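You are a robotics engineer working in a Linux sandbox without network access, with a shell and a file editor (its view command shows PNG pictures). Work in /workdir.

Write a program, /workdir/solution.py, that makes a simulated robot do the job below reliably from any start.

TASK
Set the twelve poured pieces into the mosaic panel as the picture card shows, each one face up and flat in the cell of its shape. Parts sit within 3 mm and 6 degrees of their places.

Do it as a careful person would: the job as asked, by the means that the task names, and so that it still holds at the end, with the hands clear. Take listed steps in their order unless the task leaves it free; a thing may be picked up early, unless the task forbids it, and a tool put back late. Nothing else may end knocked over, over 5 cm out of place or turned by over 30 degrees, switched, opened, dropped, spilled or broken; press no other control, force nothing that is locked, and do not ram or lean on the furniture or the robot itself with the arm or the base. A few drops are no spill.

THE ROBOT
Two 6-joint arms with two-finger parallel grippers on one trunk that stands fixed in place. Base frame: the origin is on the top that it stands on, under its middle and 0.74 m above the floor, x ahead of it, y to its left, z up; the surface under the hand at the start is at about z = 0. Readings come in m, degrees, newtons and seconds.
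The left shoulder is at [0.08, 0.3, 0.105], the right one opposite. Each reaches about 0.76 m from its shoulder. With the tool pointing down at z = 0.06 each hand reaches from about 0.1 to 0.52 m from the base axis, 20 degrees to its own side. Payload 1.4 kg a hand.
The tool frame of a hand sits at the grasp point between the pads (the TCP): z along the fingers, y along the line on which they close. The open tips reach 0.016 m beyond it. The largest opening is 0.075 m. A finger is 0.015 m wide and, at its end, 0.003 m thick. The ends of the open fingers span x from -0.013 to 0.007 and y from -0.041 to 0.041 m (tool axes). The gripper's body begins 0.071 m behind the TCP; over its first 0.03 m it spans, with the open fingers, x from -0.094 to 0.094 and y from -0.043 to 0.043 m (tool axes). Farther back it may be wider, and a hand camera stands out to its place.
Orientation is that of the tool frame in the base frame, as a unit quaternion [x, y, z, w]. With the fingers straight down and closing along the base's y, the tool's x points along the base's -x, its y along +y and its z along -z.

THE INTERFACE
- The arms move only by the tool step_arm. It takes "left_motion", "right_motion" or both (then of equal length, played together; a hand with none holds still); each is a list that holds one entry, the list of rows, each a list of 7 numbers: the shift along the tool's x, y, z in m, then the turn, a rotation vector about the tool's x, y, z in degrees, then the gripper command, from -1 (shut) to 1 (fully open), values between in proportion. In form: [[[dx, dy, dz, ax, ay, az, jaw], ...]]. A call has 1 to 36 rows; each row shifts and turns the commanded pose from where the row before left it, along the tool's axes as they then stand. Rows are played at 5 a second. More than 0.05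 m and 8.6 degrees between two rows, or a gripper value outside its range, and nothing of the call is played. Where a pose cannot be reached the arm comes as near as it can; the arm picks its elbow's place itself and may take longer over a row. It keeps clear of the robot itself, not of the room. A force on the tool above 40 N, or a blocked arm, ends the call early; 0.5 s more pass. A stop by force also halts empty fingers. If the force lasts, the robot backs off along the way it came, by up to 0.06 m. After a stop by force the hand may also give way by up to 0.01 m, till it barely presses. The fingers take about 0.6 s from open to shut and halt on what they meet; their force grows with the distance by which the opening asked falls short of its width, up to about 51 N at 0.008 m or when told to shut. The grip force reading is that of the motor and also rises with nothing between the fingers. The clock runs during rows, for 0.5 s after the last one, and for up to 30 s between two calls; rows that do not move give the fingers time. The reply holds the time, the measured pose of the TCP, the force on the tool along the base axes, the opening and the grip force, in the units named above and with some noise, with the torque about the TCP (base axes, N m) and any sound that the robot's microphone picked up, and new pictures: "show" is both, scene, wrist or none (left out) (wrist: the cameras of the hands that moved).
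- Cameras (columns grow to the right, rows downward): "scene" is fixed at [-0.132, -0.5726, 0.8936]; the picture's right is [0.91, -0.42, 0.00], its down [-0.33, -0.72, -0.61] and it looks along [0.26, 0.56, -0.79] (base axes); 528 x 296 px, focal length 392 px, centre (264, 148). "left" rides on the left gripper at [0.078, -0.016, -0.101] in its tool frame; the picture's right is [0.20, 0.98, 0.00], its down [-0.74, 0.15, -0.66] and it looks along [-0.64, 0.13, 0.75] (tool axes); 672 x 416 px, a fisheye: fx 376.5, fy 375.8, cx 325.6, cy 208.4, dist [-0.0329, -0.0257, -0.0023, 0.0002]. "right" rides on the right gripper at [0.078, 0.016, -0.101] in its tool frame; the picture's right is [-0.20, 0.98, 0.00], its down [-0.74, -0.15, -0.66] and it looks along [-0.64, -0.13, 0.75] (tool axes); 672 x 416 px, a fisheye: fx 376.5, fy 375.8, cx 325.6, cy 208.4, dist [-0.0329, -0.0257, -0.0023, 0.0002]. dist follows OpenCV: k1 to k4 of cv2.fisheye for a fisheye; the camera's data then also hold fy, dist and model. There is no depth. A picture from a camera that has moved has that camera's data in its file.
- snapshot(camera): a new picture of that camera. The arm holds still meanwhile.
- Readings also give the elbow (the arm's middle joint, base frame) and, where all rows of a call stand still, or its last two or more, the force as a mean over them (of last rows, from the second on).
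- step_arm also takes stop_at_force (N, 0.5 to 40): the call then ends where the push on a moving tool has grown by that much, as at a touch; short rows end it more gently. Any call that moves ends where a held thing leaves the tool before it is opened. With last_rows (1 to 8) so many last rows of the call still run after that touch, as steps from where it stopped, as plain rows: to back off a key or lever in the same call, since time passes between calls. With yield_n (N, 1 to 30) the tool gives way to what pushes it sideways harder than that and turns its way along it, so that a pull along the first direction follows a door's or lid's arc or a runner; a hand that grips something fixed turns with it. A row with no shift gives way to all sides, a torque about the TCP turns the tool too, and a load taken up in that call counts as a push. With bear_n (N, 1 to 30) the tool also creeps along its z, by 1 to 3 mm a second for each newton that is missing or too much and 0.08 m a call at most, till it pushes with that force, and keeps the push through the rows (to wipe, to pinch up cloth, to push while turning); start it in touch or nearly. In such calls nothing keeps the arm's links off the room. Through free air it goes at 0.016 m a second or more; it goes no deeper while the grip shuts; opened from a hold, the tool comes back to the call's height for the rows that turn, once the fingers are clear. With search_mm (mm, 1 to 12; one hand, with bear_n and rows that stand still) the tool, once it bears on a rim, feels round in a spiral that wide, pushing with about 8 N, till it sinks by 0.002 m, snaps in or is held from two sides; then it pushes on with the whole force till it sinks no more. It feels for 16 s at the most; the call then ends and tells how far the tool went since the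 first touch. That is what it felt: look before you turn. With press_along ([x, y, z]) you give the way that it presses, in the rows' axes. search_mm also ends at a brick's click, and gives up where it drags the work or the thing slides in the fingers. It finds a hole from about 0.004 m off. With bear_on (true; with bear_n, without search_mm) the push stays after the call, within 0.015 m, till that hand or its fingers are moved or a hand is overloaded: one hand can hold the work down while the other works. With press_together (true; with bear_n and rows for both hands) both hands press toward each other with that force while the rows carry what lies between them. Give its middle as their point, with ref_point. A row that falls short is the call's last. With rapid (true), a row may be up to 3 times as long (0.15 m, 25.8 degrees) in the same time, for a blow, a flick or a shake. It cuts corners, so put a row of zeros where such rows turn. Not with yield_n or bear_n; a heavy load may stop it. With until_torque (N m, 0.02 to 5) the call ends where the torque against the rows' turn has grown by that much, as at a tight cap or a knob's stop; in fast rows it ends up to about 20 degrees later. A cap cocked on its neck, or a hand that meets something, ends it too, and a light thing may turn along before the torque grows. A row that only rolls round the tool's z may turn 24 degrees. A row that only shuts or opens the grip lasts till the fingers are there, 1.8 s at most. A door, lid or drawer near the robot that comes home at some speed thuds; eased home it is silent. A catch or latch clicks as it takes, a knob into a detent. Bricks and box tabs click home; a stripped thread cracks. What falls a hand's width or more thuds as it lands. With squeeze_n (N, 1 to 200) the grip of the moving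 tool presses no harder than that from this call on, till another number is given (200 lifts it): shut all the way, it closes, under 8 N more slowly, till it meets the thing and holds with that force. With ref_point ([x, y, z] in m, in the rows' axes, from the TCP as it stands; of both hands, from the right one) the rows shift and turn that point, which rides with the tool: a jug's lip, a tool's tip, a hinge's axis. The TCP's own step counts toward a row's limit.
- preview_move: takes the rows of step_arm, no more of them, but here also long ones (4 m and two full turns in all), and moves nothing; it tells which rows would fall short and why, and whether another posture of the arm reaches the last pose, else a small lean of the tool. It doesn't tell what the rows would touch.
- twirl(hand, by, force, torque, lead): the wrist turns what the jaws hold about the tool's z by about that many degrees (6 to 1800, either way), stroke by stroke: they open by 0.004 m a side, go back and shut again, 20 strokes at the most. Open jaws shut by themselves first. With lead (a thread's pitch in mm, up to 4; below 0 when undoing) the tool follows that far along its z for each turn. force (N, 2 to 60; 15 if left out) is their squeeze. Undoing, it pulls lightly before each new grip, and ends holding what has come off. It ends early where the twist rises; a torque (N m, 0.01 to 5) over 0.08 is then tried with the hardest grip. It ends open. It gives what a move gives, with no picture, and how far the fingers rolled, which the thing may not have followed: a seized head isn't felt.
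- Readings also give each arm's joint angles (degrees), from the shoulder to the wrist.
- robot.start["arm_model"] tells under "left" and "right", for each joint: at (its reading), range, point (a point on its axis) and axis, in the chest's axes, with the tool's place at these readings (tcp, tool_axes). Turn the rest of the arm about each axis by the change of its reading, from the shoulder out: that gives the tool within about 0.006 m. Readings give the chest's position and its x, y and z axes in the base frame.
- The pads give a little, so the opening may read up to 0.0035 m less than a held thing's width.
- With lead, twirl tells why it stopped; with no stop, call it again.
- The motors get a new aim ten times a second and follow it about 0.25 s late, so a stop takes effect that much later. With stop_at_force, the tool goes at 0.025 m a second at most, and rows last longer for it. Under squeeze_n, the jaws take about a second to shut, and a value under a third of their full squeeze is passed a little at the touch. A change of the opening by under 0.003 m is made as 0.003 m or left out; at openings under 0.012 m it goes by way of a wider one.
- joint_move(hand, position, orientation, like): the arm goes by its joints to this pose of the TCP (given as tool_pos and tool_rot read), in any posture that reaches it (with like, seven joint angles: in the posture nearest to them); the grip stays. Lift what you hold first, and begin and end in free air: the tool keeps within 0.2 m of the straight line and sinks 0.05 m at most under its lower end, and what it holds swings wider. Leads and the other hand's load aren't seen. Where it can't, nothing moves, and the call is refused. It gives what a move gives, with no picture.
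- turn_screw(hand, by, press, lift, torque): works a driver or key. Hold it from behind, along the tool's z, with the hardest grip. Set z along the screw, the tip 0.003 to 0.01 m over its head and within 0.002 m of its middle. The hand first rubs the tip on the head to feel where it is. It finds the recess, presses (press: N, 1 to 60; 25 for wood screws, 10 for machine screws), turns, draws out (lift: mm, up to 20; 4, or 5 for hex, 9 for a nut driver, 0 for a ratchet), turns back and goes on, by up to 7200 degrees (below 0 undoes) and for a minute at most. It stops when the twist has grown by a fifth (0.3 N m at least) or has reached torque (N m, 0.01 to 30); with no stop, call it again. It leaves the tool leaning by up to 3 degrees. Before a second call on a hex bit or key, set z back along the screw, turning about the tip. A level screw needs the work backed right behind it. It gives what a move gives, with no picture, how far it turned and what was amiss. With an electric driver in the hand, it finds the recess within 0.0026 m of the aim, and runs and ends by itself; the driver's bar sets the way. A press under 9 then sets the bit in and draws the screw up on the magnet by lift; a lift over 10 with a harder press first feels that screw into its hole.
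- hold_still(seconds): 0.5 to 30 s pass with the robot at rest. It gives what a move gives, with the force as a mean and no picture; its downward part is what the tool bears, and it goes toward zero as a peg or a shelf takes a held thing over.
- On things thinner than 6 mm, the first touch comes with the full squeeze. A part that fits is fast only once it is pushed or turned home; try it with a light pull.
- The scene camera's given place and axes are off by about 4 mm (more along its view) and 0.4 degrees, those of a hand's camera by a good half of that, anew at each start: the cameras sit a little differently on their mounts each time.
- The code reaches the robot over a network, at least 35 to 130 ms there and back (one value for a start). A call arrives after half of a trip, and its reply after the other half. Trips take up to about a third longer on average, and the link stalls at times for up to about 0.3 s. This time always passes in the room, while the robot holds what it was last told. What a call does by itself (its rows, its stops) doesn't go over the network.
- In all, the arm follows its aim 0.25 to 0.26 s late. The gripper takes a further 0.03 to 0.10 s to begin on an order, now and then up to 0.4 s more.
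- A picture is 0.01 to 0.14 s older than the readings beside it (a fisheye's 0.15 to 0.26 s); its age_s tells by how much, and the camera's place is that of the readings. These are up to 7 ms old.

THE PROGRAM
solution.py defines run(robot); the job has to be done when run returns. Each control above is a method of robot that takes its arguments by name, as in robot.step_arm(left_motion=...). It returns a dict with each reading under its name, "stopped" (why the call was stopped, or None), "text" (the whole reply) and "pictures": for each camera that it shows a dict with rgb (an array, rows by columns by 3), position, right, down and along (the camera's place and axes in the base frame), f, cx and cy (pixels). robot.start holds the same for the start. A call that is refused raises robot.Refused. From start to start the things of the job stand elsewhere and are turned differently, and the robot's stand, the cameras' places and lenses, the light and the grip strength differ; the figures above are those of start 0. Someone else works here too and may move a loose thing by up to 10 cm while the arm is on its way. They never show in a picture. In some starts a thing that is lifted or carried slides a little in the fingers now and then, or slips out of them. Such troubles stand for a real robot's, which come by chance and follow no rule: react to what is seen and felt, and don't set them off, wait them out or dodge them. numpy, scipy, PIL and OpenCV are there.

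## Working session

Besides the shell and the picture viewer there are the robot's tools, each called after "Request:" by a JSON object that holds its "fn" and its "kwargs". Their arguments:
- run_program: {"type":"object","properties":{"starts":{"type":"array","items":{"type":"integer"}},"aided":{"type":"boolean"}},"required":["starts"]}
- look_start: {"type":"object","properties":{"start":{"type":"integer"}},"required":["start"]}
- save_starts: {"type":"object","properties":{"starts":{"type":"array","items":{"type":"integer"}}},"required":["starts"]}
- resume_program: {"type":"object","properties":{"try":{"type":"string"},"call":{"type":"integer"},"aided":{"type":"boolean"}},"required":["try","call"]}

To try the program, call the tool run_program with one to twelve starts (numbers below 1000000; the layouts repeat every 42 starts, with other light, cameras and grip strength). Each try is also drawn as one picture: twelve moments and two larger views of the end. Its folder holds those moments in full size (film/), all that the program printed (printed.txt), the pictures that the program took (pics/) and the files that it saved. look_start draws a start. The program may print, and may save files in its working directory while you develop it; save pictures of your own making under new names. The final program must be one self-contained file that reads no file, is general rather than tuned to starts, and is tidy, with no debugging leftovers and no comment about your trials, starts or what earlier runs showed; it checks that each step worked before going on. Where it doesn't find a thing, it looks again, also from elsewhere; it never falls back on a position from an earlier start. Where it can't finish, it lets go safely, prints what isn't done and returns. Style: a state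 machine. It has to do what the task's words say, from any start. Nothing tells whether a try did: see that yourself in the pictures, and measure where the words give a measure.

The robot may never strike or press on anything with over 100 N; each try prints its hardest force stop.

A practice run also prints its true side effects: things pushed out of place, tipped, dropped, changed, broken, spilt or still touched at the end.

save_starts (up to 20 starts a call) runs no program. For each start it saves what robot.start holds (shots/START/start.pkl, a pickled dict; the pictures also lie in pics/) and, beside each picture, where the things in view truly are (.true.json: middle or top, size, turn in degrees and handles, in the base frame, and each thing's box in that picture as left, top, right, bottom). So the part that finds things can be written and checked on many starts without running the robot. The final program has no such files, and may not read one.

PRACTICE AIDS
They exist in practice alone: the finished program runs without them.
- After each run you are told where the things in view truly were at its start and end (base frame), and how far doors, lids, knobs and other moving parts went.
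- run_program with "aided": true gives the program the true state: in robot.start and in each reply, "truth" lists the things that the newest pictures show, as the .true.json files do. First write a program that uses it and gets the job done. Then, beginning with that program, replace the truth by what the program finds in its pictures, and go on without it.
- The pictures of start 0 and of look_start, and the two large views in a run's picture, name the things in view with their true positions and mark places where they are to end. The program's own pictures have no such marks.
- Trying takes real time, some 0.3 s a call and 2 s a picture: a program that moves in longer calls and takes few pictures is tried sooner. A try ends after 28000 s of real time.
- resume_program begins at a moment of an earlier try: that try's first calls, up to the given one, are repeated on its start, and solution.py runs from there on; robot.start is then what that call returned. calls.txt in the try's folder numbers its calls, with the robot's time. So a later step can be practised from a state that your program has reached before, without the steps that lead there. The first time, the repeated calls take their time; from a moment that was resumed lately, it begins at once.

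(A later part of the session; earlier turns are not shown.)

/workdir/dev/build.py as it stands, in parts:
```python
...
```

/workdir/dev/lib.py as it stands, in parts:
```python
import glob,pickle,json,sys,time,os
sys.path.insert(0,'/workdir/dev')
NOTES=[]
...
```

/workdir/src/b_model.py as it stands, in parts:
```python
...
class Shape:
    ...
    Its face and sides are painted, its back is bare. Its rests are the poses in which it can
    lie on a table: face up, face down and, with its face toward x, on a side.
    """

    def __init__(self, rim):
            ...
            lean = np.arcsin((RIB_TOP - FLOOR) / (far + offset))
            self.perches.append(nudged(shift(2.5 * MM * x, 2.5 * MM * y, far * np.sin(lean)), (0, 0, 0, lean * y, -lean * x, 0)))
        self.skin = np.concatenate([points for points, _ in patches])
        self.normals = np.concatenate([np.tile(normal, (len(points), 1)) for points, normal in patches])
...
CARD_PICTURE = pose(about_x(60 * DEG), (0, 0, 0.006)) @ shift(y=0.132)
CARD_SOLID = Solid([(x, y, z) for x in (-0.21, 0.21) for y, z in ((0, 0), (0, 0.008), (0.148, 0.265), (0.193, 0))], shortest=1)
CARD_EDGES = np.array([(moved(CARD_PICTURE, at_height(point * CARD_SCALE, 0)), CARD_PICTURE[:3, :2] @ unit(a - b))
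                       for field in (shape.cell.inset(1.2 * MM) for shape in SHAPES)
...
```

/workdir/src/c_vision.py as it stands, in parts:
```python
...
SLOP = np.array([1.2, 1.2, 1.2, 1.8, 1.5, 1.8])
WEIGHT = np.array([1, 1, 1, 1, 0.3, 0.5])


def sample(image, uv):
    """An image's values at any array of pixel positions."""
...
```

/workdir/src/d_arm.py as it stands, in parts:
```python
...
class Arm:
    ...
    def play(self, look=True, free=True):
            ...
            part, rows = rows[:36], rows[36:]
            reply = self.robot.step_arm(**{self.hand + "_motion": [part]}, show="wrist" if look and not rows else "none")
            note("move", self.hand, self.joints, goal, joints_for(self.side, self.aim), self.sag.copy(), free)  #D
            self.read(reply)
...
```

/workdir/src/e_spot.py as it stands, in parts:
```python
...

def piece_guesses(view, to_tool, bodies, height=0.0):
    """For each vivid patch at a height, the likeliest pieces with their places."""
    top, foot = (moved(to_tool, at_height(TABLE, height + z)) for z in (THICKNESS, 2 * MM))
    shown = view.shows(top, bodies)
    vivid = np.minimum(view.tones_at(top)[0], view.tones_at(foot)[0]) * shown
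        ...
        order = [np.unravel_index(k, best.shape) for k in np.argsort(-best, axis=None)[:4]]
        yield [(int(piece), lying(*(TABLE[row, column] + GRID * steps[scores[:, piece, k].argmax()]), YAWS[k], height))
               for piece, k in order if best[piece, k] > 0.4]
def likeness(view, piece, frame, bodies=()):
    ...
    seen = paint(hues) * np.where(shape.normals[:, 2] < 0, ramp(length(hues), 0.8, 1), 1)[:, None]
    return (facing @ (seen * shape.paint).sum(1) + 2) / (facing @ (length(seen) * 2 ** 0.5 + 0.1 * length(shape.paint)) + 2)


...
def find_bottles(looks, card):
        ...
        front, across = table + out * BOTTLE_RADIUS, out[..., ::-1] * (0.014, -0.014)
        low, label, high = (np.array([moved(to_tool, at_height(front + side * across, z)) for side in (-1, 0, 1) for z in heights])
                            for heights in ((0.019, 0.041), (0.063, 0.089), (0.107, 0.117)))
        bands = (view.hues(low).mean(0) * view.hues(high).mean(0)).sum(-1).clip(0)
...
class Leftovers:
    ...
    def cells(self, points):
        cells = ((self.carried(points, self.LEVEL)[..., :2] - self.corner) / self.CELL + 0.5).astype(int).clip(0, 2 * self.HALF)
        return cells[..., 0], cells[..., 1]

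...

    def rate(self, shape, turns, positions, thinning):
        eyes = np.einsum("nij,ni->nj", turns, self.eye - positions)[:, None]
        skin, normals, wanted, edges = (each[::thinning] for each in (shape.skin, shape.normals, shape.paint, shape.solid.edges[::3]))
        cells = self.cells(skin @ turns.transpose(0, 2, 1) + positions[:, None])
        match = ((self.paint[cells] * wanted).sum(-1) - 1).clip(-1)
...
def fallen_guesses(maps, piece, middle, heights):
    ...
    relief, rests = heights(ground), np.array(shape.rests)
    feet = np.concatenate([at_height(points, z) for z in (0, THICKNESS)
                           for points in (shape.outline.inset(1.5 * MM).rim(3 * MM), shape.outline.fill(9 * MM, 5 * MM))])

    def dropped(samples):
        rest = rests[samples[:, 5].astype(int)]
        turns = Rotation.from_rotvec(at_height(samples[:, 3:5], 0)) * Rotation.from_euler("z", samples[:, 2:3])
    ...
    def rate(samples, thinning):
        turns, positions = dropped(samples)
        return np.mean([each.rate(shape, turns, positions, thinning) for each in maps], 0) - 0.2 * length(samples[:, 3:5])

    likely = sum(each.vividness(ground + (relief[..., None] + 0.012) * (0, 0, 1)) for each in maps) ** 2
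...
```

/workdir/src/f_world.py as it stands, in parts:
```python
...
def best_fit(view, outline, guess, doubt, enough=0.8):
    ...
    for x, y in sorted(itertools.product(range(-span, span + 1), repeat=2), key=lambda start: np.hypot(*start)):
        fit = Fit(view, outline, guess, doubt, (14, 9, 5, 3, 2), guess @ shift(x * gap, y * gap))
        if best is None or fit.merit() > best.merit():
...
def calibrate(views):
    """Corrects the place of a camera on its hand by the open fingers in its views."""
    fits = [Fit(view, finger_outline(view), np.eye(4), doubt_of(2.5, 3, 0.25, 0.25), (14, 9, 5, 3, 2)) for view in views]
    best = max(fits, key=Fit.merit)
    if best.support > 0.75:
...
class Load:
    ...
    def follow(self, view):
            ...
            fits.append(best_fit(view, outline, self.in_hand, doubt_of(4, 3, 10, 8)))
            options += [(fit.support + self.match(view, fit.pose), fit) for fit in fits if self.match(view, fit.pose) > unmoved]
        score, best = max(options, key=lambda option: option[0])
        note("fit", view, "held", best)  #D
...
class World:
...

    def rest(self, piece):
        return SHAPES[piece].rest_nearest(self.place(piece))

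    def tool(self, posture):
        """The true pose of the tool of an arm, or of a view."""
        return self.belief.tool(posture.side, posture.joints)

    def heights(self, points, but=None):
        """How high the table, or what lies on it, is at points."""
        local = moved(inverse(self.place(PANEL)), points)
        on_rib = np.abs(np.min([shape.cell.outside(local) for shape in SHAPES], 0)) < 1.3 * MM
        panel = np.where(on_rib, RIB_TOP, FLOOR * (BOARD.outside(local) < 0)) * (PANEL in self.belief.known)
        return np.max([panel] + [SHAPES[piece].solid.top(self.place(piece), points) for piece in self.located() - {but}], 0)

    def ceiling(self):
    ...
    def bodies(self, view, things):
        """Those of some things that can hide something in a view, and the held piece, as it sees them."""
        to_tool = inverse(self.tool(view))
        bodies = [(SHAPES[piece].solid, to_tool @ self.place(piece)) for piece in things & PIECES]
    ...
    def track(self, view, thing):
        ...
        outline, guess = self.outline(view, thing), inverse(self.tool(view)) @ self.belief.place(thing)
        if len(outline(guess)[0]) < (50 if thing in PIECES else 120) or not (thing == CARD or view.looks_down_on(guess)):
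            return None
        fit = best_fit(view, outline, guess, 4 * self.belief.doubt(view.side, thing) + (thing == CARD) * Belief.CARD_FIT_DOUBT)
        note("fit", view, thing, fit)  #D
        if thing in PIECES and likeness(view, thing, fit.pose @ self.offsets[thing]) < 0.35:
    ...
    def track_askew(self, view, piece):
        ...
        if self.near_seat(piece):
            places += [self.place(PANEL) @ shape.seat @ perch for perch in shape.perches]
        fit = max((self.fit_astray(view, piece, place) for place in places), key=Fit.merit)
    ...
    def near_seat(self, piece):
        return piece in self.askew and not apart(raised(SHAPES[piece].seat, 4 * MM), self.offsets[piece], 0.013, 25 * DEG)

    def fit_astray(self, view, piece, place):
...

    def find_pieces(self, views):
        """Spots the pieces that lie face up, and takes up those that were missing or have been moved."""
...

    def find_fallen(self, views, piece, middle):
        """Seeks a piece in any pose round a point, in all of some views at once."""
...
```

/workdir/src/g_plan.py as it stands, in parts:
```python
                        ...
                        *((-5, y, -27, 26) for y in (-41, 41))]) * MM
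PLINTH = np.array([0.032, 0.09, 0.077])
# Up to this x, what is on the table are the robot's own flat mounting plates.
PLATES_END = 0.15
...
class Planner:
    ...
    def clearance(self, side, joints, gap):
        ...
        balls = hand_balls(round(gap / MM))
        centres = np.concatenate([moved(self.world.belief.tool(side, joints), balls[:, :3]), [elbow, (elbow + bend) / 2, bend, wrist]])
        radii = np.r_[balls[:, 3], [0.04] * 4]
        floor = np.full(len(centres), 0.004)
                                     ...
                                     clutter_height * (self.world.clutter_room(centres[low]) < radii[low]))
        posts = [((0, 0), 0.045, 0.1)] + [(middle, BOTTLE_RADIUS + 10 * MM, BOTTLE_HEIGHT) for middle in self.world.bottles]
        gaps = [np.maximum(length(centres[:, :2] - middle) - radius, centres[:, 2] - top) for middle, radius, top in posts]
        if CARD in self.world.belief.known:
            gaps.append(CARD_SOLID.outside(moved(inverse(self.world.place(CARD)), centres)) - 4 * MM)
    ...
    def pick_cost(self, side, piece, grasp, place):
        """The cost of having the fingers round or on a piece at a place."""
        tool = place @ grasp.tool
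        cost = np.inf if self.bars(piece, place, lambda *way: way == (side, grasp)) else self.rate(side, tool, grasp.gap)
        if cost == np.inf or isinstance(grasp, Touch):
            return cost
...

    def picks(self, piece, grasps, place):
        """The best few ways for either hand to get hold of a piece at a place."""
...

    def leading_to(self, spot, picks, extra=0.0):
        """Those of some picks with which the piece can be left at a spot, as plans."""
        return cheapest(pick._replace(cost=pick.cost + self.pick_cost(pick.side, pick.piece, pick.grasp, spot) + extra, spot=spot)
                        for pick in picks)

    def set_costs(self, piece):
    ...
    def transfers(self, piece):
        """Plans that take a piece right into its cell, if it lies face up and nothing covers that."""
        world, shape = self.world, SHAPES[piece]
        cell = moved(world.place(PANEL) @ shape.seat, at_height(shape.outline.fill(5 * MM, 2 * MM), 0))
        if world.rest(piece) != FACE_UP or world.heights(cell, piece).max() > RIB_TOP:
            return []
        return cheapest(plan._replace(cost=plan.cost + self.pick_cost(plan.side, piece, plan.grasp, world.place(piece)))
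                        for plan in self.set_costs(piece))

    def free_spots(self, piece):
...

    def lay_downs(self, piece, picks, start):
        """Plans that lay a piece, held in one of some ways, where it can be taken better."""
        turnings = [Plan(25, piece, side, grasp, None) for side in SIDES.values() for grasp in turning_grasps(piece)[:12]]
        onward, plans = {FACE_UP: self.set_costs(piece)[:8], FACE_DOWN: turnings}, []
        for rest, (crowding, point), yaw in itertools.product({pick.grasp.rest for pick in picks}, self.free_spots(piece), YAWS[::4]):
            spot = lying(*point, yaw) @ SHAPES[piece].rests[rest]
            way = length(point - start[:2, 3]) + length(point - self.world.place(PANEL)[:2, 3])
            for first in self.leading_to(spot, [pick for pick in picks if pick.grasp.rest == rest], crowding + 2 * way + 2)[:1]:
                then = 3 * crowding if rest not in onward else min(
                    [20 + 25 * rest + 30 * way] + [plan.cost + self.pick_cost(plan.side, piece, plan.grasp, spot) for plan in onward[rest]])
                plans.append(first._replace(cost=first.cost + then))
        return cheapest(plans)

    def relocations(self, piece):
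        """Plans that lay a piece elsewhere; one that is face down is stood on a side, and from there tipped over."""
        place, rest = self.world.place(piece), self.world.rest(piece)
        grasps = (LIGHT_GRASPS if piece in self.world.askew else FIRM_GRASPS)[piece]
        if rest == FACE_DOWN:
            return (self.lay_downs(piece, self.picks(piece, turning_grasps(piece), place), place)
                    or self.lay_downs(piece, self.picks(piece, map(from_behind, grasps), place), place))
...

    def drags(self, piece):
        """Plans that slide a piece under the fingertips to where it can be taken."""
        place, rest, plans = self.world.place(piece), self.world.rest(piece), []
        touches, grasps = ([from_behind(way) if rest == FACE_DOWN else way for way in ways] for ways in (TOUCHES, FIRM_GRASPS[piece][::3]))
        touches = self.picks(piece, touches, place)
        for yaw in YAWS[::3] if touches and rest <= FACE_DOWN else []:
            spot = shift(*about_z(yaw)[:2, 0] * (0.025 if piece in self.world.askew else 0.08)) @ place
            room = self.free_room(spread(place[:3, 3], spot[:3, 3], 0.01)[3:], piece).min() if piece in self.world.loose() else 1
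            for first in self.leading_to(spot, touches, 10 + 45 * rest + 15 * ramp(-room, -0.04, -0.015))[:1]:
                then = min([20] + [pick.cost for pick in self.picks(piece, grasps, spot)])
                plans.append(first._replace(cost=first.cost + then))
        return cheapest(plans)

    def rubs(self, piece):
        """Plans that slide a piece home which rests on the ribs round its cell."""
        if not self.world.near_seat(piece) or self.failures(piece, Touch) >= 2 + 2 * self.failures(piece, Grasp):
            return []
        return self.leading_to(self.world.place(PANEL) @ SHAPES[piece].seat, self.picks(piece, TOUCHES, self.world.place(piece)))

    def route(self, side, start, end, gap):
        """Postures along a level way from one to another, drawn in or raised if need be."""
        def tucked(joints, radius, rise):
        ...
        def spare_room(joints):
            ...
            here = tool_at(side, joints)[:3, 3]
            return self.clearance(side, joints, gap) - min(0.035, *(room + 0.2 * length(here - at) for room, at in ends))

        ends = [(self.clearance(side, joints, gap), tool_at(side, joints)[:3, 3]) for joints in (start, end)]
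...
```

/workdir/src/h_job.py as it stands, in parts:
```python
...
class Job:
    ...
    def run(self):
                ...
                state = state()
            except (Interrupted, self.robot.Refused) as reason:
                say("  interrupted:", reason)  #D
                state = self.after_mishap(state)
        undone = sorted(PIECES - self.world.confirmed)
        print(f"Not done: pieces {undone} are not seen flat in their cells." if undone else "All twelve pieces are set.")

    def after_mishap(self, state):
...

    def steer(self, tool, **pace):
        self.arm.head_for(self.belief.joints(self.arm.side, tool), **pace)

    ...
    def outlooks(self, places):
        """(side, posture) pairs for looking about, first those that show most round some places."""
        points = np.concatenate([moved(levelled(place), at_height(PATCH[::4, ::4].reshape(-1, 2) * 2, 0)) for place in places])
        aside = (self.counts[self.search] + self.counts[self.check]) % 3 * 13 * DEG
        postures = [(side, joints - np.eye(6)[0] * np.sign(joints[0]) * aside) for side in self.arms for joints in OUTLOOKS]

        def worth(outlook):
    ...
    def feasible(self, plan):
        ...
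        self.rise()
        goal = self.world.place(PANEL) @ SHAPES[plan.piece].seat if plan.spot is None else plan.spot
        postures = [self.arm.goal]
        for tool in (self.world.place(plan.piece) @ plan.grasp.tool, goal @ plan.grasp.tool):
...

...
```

```bash
cd /workdir/dev && cp -r ../src /tmp/src_019 && cat > /tmp/p3.py <<'EOF'
import sys; sys.path.insert(0,'/workdir/dev')
from ed import *
# model
sub('b_','''            self.perches.append(nudged(shift(2.5 * MM * x, 2.5 * MM * y, far * np.sin(lean)), (0, 0, 0, lean * y, -lean * x, 0)))
''','''            self.perches.append(pose(turn((lean * y, -lean * x, 0)), (2.5 * MM * x, 2.5 * MM * y, far * np.sin(lean))))
''')
sub('b_','''    lie on a table: face up, face down and, with its face toward x, on a side.
''','''    lie on a table: face up, face down and, with its face toward x, on a side. Its perches are
    those in which one of its sides has caught on a rib of its cell.
''')
sub('b_','''CARD_SOLID = Solid([(x, y, z) for x in (-0.21, 0.21) for y, z in ((0, 0), (0, 0.008), (0.148, 0.265), (0.193, 0))], shortest=1)
''','''CARD_SECTION = [(0, 0), (0, 0.008), (0.148, 0.265), (0.193, 0)]
CARD_SOLID = Solid([(x, y, z) for x in (-0.21, 0.21) for y, z in CARD_SECTION], shortest=1)
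''')
# arm
sub('d_','''            reply = self.robot.step_arm(**{self.hand + "_motion": [part]}, show="wrist" if look and not rows else "none")
''','''            show = "wrist" if look and not rows else "none"
            reply = self.robot.step_arm(**{self.hand + "_motion": [part]}, show=show)
''')
# spot
sub('e_spot','''    return (facing @ (seen * shape.paint).sum(1) + 2) / (facing @ (length(seen) * 2 ** 0.5 + 0.1 * length(shape.paint)) + 2)
''','''    agreement, at_best = (seen * shape.paint).sum(1), length(seen) * 2 ** 0.5 + 0.1 * length(shape.paint)
    return (facing @ agreement + 2) / (facing @ at_best + 2)
''')
sub('e_spot','''        low, label, high = (np.array([moved(to_tool, at_height(front + side * across, z)) for side in (-1, 0, 1) for z in heights])
''','''        strips = [front - across, front, front + across]
        low, label, high = (np.array([moved(to_tool, at_height(strip, z)) for strip in strips for z in heights])
''')
sub('e_spot','''        cells = ((self.carried(points, self.LEVEL)[..., :2] - self.corner) / self.CELL + 0.5).astype(int).clip(0, 2 * self.HALF)
''','''        cells = (self.carried(points, self.LEVEL)[..., :2] - self.corner) / self.CELL
        cells = (cells + 0.5).astype(int).clip(0, 2 * self.HALF)
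''')
sub('e_spot','''        skin, normals, wanted, edges = (each[::thinning] for each in (shape.skin, shape.normals, shape.paint, shape.solid.edges[::3]))
''','''        skin, normals, wanted = shape.skin[::thinning], shape.normals[::thinning], shape.paint[::thinning]
        edges = shape.solid.edges[::3 * thinning]
''')
sub('e_spot','''    def rate(self, shape, turns, positions, thinning):
''','''    def rate(self, shape, turns, positions, thinning):
        """Rates many poses at once, by the paint and the edges at every so many points of the piece."""
''')
sub('e_spot','''    feet = np.concatenate([at_height(points, z) for z in (0, THICKNESS)
                           for points in (shape.outline.inset(1.5 * MM).rim(3 * MM), shape.outline.fill(9 * MM, 5 * MM))])

    def dropped(samples):
''','''    face = np.concatenate([shape.outline.inset(1.5 * MM).rim(3 * MM), shape.outline.fill(9 * MM, 5 * MM)])
    feet = np.concatenate([at_height(face, 0), at_height(face, THICKNESS)])

    def dropped(samples):
        """The turns and positions in which samples (x, y, yaw, two tilts, rest) touch the relief."""
''')
sub('e_spot','''        return np.mean([each.rate(shape, turns, positions, thinning) for each in maps], 0) - 0.2 * length(samples[:, 3:5])
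''','''        ratings = [each.rate(shape, turns, positions, thinning) for each in maps]
        return np.mean(ratings, 0) - 0.2 * length(samples[:, 3:5])
''')
# world
sub('f_','''    fits = [Fit(view, finger_outline(view), np.eye(4), doubt_of(2.5, 3, 0.25, 0.25), (14, 9, 5, 3, 2)) for view in views]
''','''    fits = [Fit(view, finger_outline(view), np.eye(4), doubt_of(2.5, 3, 0.25, 0.25), WIDE) for view in views]
''')
sub('f_','fit = Fit(view, outline, guess, doubt, (14, 9, 5, 3, 2), guess @','fit = Fit(view, outline, guess, doubt, WIDE, guess @')
sub('c_','''WEIGHT = np.array([1, 1, 1, 1, 0.3, 0.5])
''','''WEIGHT = np.array([1, 1, 1, 1, 0.3, 0.5])
# How far, in pixels, the rounds of a fit from a rough guess seek their edges.
WIDE = (14, 9, 5, 3, 2)
''')
sub('f_','''            options += [(fit.support + self.match(view, fit.pose), fit) for fit in fits if self.match(view, fit.pose) > unmoved]
''','''            matches = [self.match(view, fit.pose) for fit in fits]
            options += [(fit.support + match, fit) for fit, match in zip(fits, matches) if match > unmoved]
''')
sub('f_','''        return np.max([panel] + [SHAPES[piece].solid.top(self.place(piece), points) for piece in self.located() - {but}], 0)
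''','''        pieces = [SHAPES[piece].solid.top(self.place(piece), points) for piece in self.located() - {but}]
        return np.max([panel, *pieces], 0)
''')
sub('f_','inverse(self.tool(view))','self.to_tool(view)',0)
sub('f_','''        return self.belief.tool(posture.side, posture.joints)
''','''        return self.belief.tool(posture.side, posture.joints)

    def to_tool(self, posture):
        return inverse(self.tool(posture))
''')
sub('f_','''    def rest(self, piece):
''','''    def seat(self, piece):
        return self.place(PANEL) @ SHAPES[piece].seat

    def rest(self, piece):
''')
sub('f_','self.place(PANEL) @ shape.seat @ perch','self.seat(piece) @ perch')
sub('f_','''        if len(outline(guess)[0]) < (50 if thing in PIECES else 120) or not (thing == CARD or view.looks_down_on(guess)):
            return None
        fit = best_fit(view, outline, guess, 4 * self.belief.doubt(view.side, thing) + (thing == CARD) * Belief.CARD_FIT_DOUBT)
''','''        in_sight = len(outline(guess)[0]) >= (50 if thing in PIECES else 120)
        if not in_sight or thing != CARD and not view.looks_down_on(guess):
            return None
        doubt = 4 * self.belief.doubt(view.side, thing) + (thing == CARD) * Belief.CARD_FIT_DOUBT
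        fit = best_fit(view, outline, guess, doubt)
''')
sub('f_','''        return piece in self.askew and not apart(raised(SHAPES[piece].seat, 4 * MM), self.offsets[piece], 0.013, 25 * DEG)
''','''        return piece in self.askew and not apart(raised(self.seat(piece), 4 * MM), self.place(piece), 0.013, 25 * DEG)
''')
between('f_','    def find_pieces','    def find_fallen','''    def sightings(self, view, sought):
        """(quality, piece, view, place) for those of some pieces that a view shows face up."""
        to_tool = self.to_tool(view)
        bodies = self.bodies(view, self.located() - sought | {CARD})
        for piece, place in itertools.chain(*piece_guesses(view, to_tool, bodies)):
            if piece not in sought or piece in self.loose() and length((place - self.place(piece))[:2, 3]) > 0.15:
                continue
            fit = Fit(view, piece_outline(view, piece, bodies), to_tool @ place, doubt_of(6, 6, 3, 8), (12, 8, 5, 3, 2))
            quality = fit.support * likeness(view, piece, fit.pose, bodies) * ramp(fit.count, -150, 100)
            if quality > 0.68:
                note("fit", view, ("spot", piece), fit)  #D
                yield quality - 0.2 * length(view.eye(fit.pose)), piece, view, self.tool(view) @ fit.pose

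    def find_pieces(self, views):
        """Spots the pieces that lie face up, and takes up those that were missing or have been moved."""
        sought = self.missing() | {piece for piece in self.loose() if self.rest(piece) == FACE_UP}
        sightings = [sighting for view in views for sighting in self.sightings(view, sought)]
        taken = {}
        for _, piece, view, place in sorted(sightings, key=lambda sighting: -sighting[0]):
            if piece in taken or any(length((place - other)[:2, 3]) < 0.035 for other in taken.values()):
                continue
            if self.lies_on_table(piece, place):
                taken[piece] = place
                if piece not in self.loose() or apart(self.place(piece), levelled(place), 0.012, 12 * DEG):
                    self.put(piece, place)
            elif piece in self.fallen and self.find_fallen([view], piece, place[:2, 3]):
                taken[piece] = place

''')
sub('e_spot','''def piece_guesses(view, to_tool, bodies, height=0.0):
    """For each vivid patch at a height, the likeliest pieces with their places."""
    top, foot = (moved(to_tool, at_height(TABLE, height + z)) for z in (THICKNESS, 2 * MM))
''','''def piece_guesses(view, to_tool, bodies):
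    """For each vivid patch on the table, the likeliest pieces with their places."""
    top, foot = (moved(to_tool, at_height(TABLE, z)) for z in (THICKNESS, 2 * MM))
''')
sub('e_spot','YAWS[k], height))','YAWS[k]))')
# plan
sub('g_','''        centres = np.concatenate([moved(self.world.belief.tool(side, joints), balls[:, :3]), [elbow, (elbow + bend) / 2, bend, wrist]])
''','''        hand = moved(self.world.belief.tool(side, joints), balls[:, :3])
        centres = np.concatenate([hand, [elbow, (elbow + bend) / 2, bend, wrist]])
''')
sub('g_','''        posts = [((0, 0), 0.045, 0.1)] + [(middle, BOTTLE_RADIUS + 10 * MM, BOTTLE_HEIGHT) for middle in self.world.bottles]
        gaps = [np.maximum(length(centres[:, :2] - middle) - radius, centres[:, 2] - top) for middle, radius, top in posts]
''','''        posts = [TRUNK] + [(at, BOTTLE_RADIUS + 10 * MM, BOTTLE_HEIGHT) for at in self.world.bottles]
        gaps = [np.maximum(length(centres[:, :2] - at) - radius, centres[:, 2] - top) for at, radius, top in posts]
''')
sub('g_','''PLINTH = np.array([0.032, 0.09, 0.077])
''','''# The half sizes of an arm's plinth, and the trunk's middle, radius and height.
PLINTH, TRUNK = np.array([0.032, 0.09, 0.077]), ((0, 0), 0.045, 0.1)
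''')
sub('g_','''        tool = place @ grasp.tool
        cost = np.inf if self.bars(piece, place, lambda *way: way == (side, grasp)) else self.rate(side, tool, grasp.gap)
''','''        if self.bars(piece, place, lambda *way: way == (side, grasp)):
            return np.inf
        tool = place @ grasp.tool
        cost = self.rate(side, tool, grasp.gap)
''')
between('g_','    def picks(','    def leading_to','''    def cost_at(self, plan, place):
        """A plan's cost together with that of taking or leaving its piece at a place."""
        return plan.cost + self.pick_cost(plan.side, plan.piece, plan.grasp, place)

    def picks(self, piece, grasps, place):
        """The best few ways for either hand to get hold of a piece at a place."""
        picks = cheapest(Plan(0.5 * grasp.cost + self.pick_cost(side, piece, grasp, place), piece, side, grasp, None)
                         for grasp in grasps for side in SIDES.values())
        return cheapest(plan for side in SIDES.values() for plan in [pick for pick in picks if pick.side == side][:4])

''')
sub('g_','''        return cheapest(pick._replace(cost=pick.cost + self.pick_cost(pick.side, pick.piece, pick.grasp, spot) + extra, spot=spot)
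                        for pick in picks)
''','''        return cheapest(pick._replace(cost=self.cost_at(pick, spot) + extra, spot=spot) for pick in picks)
''')
sub('g_','''        world, shape = self.world, SHAPES[piece]
        cell = moved(world.place(PANEL) @ shape.seat, at_height(shape.outline.fill(5 * MM, 2 * MM), 0))
''','''        world = self.world
        cell = moved(world.seat(piece), at_height(SHAPES[piece].outline.fill(5 * MM, 2 * MM), 0))
''')
sub('g_','''        return cheapest(plan._replace(cost=plan.cost + self.pick_cost(plan.side, piece, plan.grasp, world.place(piece)))
                        for plan in self.set_costs(piece))
''','''        return cheapest(plan._replace(cost=self.cost_at(plan, world.place(piece))) for plan in self.set_costs(piece))
''')
between('g_','    def lay_downs','    def relocations','''    def lay_downs(self, piece, picks, start):
        """Plans that lay a piece, held in one of some ways, where it can be taken better."""
        onward = {FACE_UP: self.set_costs(piece)[:8],
                  FACE_DOWN: [Plan(25, piece, side, grasp, None)
                              for side in SIDES.values() for grasp in turning_grasps(piece)[:12]]}
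        rests, plans = {pick.grasp.rest for pick in picks}, []
        for rest, (crowding, point), yaw in itertools.product(rests, self.free_spots(piece), YAWS[::4]):
            spot = lying(*point, yaw) @ SHAPES[piece].rests[rest]
            way = length(point - start[:2, 3]) + length(point - self.world.place(PANEL)[:2, 3])
            suited = [pick for pick in picks if pick.grasp.rest == rest]
            for first in self.leading_to(spot, suited, crowding + 2 * way + 2)[:1]:
                if rest in onward:
                    then = min([20 + 25 * rest + 30 * way] + [self.cost_at(plan, spot) for plan in onward[rest]])
                else:
                    then = 3 * crowding
                plans.append(first._replace(cost=first.cost + then))
        return cheapest(plans)

''')
between('g_','    def drags','    def route','''    def drags(self, piece):
        """Plans that slide a piece under the fingertips to where it can be taken."""
        place, rest, loose = self.world.place(piece), self.world.rest(piece), piece in self.world.loose()
        touches, grasps = ([from_behind(way) if rest == FACE_DOWN else way for way in ways]
                           for ways in (TOUCHES, FIRM_GRASPS[piece][::3]))
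        touches, plans = self.picks(piece, touches, place), []
        for yaw in YAWS[::3] if touches and rest <= FACE_DOWN else []:
            spot = shift(*about_z(yaw)[:2, 0] * (0.08 if loose else 0.025)) @ place
            room = self.free_room(spread(place[:3, 3], spot[:3, 3], 0.01)[3:], piece).min() if loose else 1
            for first in self.leading_to(spot, touches, 10 + 45 * rest + 15 * ramp(-room, -0.04, -0.015))[:1]:
                then = min([20] + [pick.cost for pick in self.picks(piece, grasps, spot)])
                plans.append(first._replace(cost=first.cost + then))
        return cheapest(plans)

    def rubs(self, piece):
        """Plans that slide a piece home which rests on the ribs round its cell."""
        if not self.world.near_seat(piece) or self.failures(piece, Touch) >= 2 + 2 * self.failures(piece, Grasp):
            return []
        return self.leading_to(self.world.seat(piece), self.picks(piece, TOUCHES, self.world.place(piece)))

''')
sub('g_','''            return self.clearance(side, joints, gap) - min(0.035, *(room + 0.2 * length(here - at) for room, at in ends))
''','''            wanted = min(0.035, *(room + 0.2 * length(here - at) for room, at in ends))
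            return self.clearance(side, joints, gap) - wanted
''')
# job
sub('h_','''            except (Interrupted, self.robot.Refused) as reason:
                say("  interrupted:", reason)  #D
''','''            except (Interrupted, self.robot.Refused):
                say("  interrupted:", __import__("sys").exc_info()[1])  #D
''')
sub('h_','''        print(f"Not done: pieces {undone} are not seen flat in their cells." if undone else "All twelve pieces are set.")
''','''        if undone:
            print(f"Not done: pieces {undone} are not seen flat in their cells.")
        else:
            print("All twelve pieces are set.")
''')
sub('h_','self.belief.joints(self.arm.side, ','self.joints_at(',0)
sub('h_','''    def steer(self, tool, **pace):
''','''    def joints_at(self, tool):
        return self.belief.joints(self.arm.side, tool)

    def steer(self, tool, **pace):
''')
sub('h_','''        points = np.concatenate([moved(levelled(place), at_height(PATCH[::4, ::4].reshape(-1, 2) * 2, 0)) for place in places])
        aside = (self.counts[self.search] + self.counts[self.check]) % 3 * 13 * DEG
        postures = [(side, joints - np.eye(6)[0] * np.sign(joints[0]) * aside) for side in self.arms for joints in OUTLOOKS]
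''','''        patch = at_height(PATCH[::4, ::4].reshape(-1, 2) * 2, 0)
        points = np.concatenate([moved(levelled(place), patch) for place in places])
        aside = (self.counts[self.search] + self.counts[self.check]) % 3 * 13 * DEG * np.eye(6)[0]
        postures = [(side, joints - np.sign(joints[0]) * aside) for side in self.arms for joints in OUTLOOKS]
''')
sub('h_','self.world.place(PANEL) @ SHAPES[plan.piece].seat','self.world.seat(plan.piece)')
sub('h_','self.world.place(PANEL) @ SHAPES[self.piece].seat','self.world.seat(self.piece)')
sub('h_','inverse(world.tool(self.arm)) @ origin','world.to_tool(self.arm) @ origin')
sub('h_','''        if length(slid[3:5]) > 12 * DEG or slid[2] > 5 * MM or slack(self.joints_at(self.over_cell(FLOOR))) < 0:
''','''        if length(slid[3:5]) > 12 * DEG or slid[2] > 5 * MM or slack(self.joints_at(self.over_cell(FLOOR))) < 0:
''')
sub('h_','self.belief.joints(plan.side, ','self.joints_at(',0)
EOF
python /tmp/p3.py; python lint.py; python - <<'EOF'
import sys; sys.path.insert(0,'/workdir/dev')
from lib import *
import pickle
print([np.round(p,5).tolist() for p in SHAPES[3].perches][1])
EOF
SRC=/tmp/src_019 python - <<'EOF'
import sys; sys.path.insert(0,'/workdir/dev')
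from lib import *
print([np.round(p,5).tolist() for p in SHAPES[3].perches][1])
EOF
cat rec.py
```

```text
undefined set()
2203 lines
[[0.99111, 0.0, -0.13308, 0.0025], [0.0, 1.0, 0.0, -0.0], [0.13308, 0.0, 0.99111, 0.00382], [0.0, 0.0, 0.0, 1.0]]
[[0.99111, 0.0, -0.13308, 0.0025], [0.0, 1.0, 0.0, 0.0], [0.13308, 0.0, 0.99111, 0.00382], [0.0, 0.0, 0.0, 1.0]]


# ---------------------------------------------------------------- dev harness
import pickle, time, traceback
NOTES = []
REC = []


def note(kind, *a):
    if kind == "fit":
        view, thing, fit = a
        uv = view.pixels(moved(fit.pose, fit.points)).astype(np.float16) if fit.count >= 12 else None
        a = (view.call, view.arm.hand, thing, fit.pose, fit.support, fit.count, uv, fit.agrees if uv is not None else None)
    if kind == "world":
        w = a[0]; a = (w.belief.mean.copy(), w.belief.covariance.astype(np.float32), dict(w.belief.last), set(w.belief.known), set(w.seated), set(w.askew), dict(w.offsets))
    NOTES.append((len(REC[0].log) - 1 if REC else 0, kind, *a))


UNITS = np.array([MM] * 3 + [DEG] * 3)
plain_view = View.__init__


def view_init(s, arm):
    plain_view(s, arm); s.call = len(REC[0].log) - 1 if REC else 0


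View.__init__ = view_init
SAID = []


def say(*a):
    line = '%d ' % (len(REC[0].log) - 1) + ' '.join(str(x) for x in a)
    SAID.append(line)


class Rec:
    def __init__(s, robot):
        s.r = robot; s.start = robot.start; s.Refused = robot.Refused; s.log = [('start', {}, s.slim(robot.start))]; s.last = robot.start

    def slim(s, o):
        o = dict(o); o['pictures'] = {h: {k: v for k, v in p.items() if k != 'rgb'} for h, p in o.get('pictures', {}).items()}
        return o

    def __getattr__(s, name):
        f = getattr(s.r, name)

        def g(**kw):
            if len(s.log) > 480: raise RuntimeError('call cap')
            o = f(**kw); s.log.append((name, kw, s.slim(o))); s.last = o; return o
        return g


SZ = [(46, 48), (56, 56), (60, 40), (53, 56), (51, 58), (52, 55), (59, 52), (49, 56), (38, 45), (54, 48), (57, 55), (57, 41)]


def truth_poses(tr):
    out = {}
    for t in tr:
        if 'piece' in t['name']:
            k = int(np.argmin(np.abs(np.array(SZ) - 1000 * np.array(t['size'][:2])).sum(1))); c = SHAPES[k].outline.corners
            out[k] = lying(*t['centre'][:2], t['yaw'] * DEG, t['foot_top_z'][0]) @ shift(*-(c.min(0) + c.max(0)) / 2)
        elif 'panel' in t['name']: out[12] = lying(*t['centre'][:2], t['yaw'] * DEG)
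        elif 'card' in t['name']: out['card'] = lying(*t['centre'][:2], t['yaw'] * DEG)
    return out


plain_run = run


def run(robot):
    np.set_printoptions(precision=2, suppress=True, linewidth=150)
    r = Rec(robot); REC.append(r)
    try:
        plain_run(r)
    except Exception:
        print(traceback.format_exc()[-900:]); SAID.append(traceback.format_exc())
    finally:
        open('said.txt', 'w').write('\n'.join(SAID) + '\n')
        import collections, resource
        print(dict(collections.Counter(l.split()[1] for l in SAID if l.split(' ')[1].isalpha())), 'cpu %.0f' % time.process_time(), 'MB', resource.getrusage(resource.RUSAGE_SELF).ru_maxrss // 1024)
        print([l[:70] for l in SAID if 'interrupted' in l][:4])
        pickle.dump((r.log, NOTES), open('log.pkl', 'wb'))
```

```bash
cd /workdir && python dev/build.py dev
```

```text
2311 lines
```

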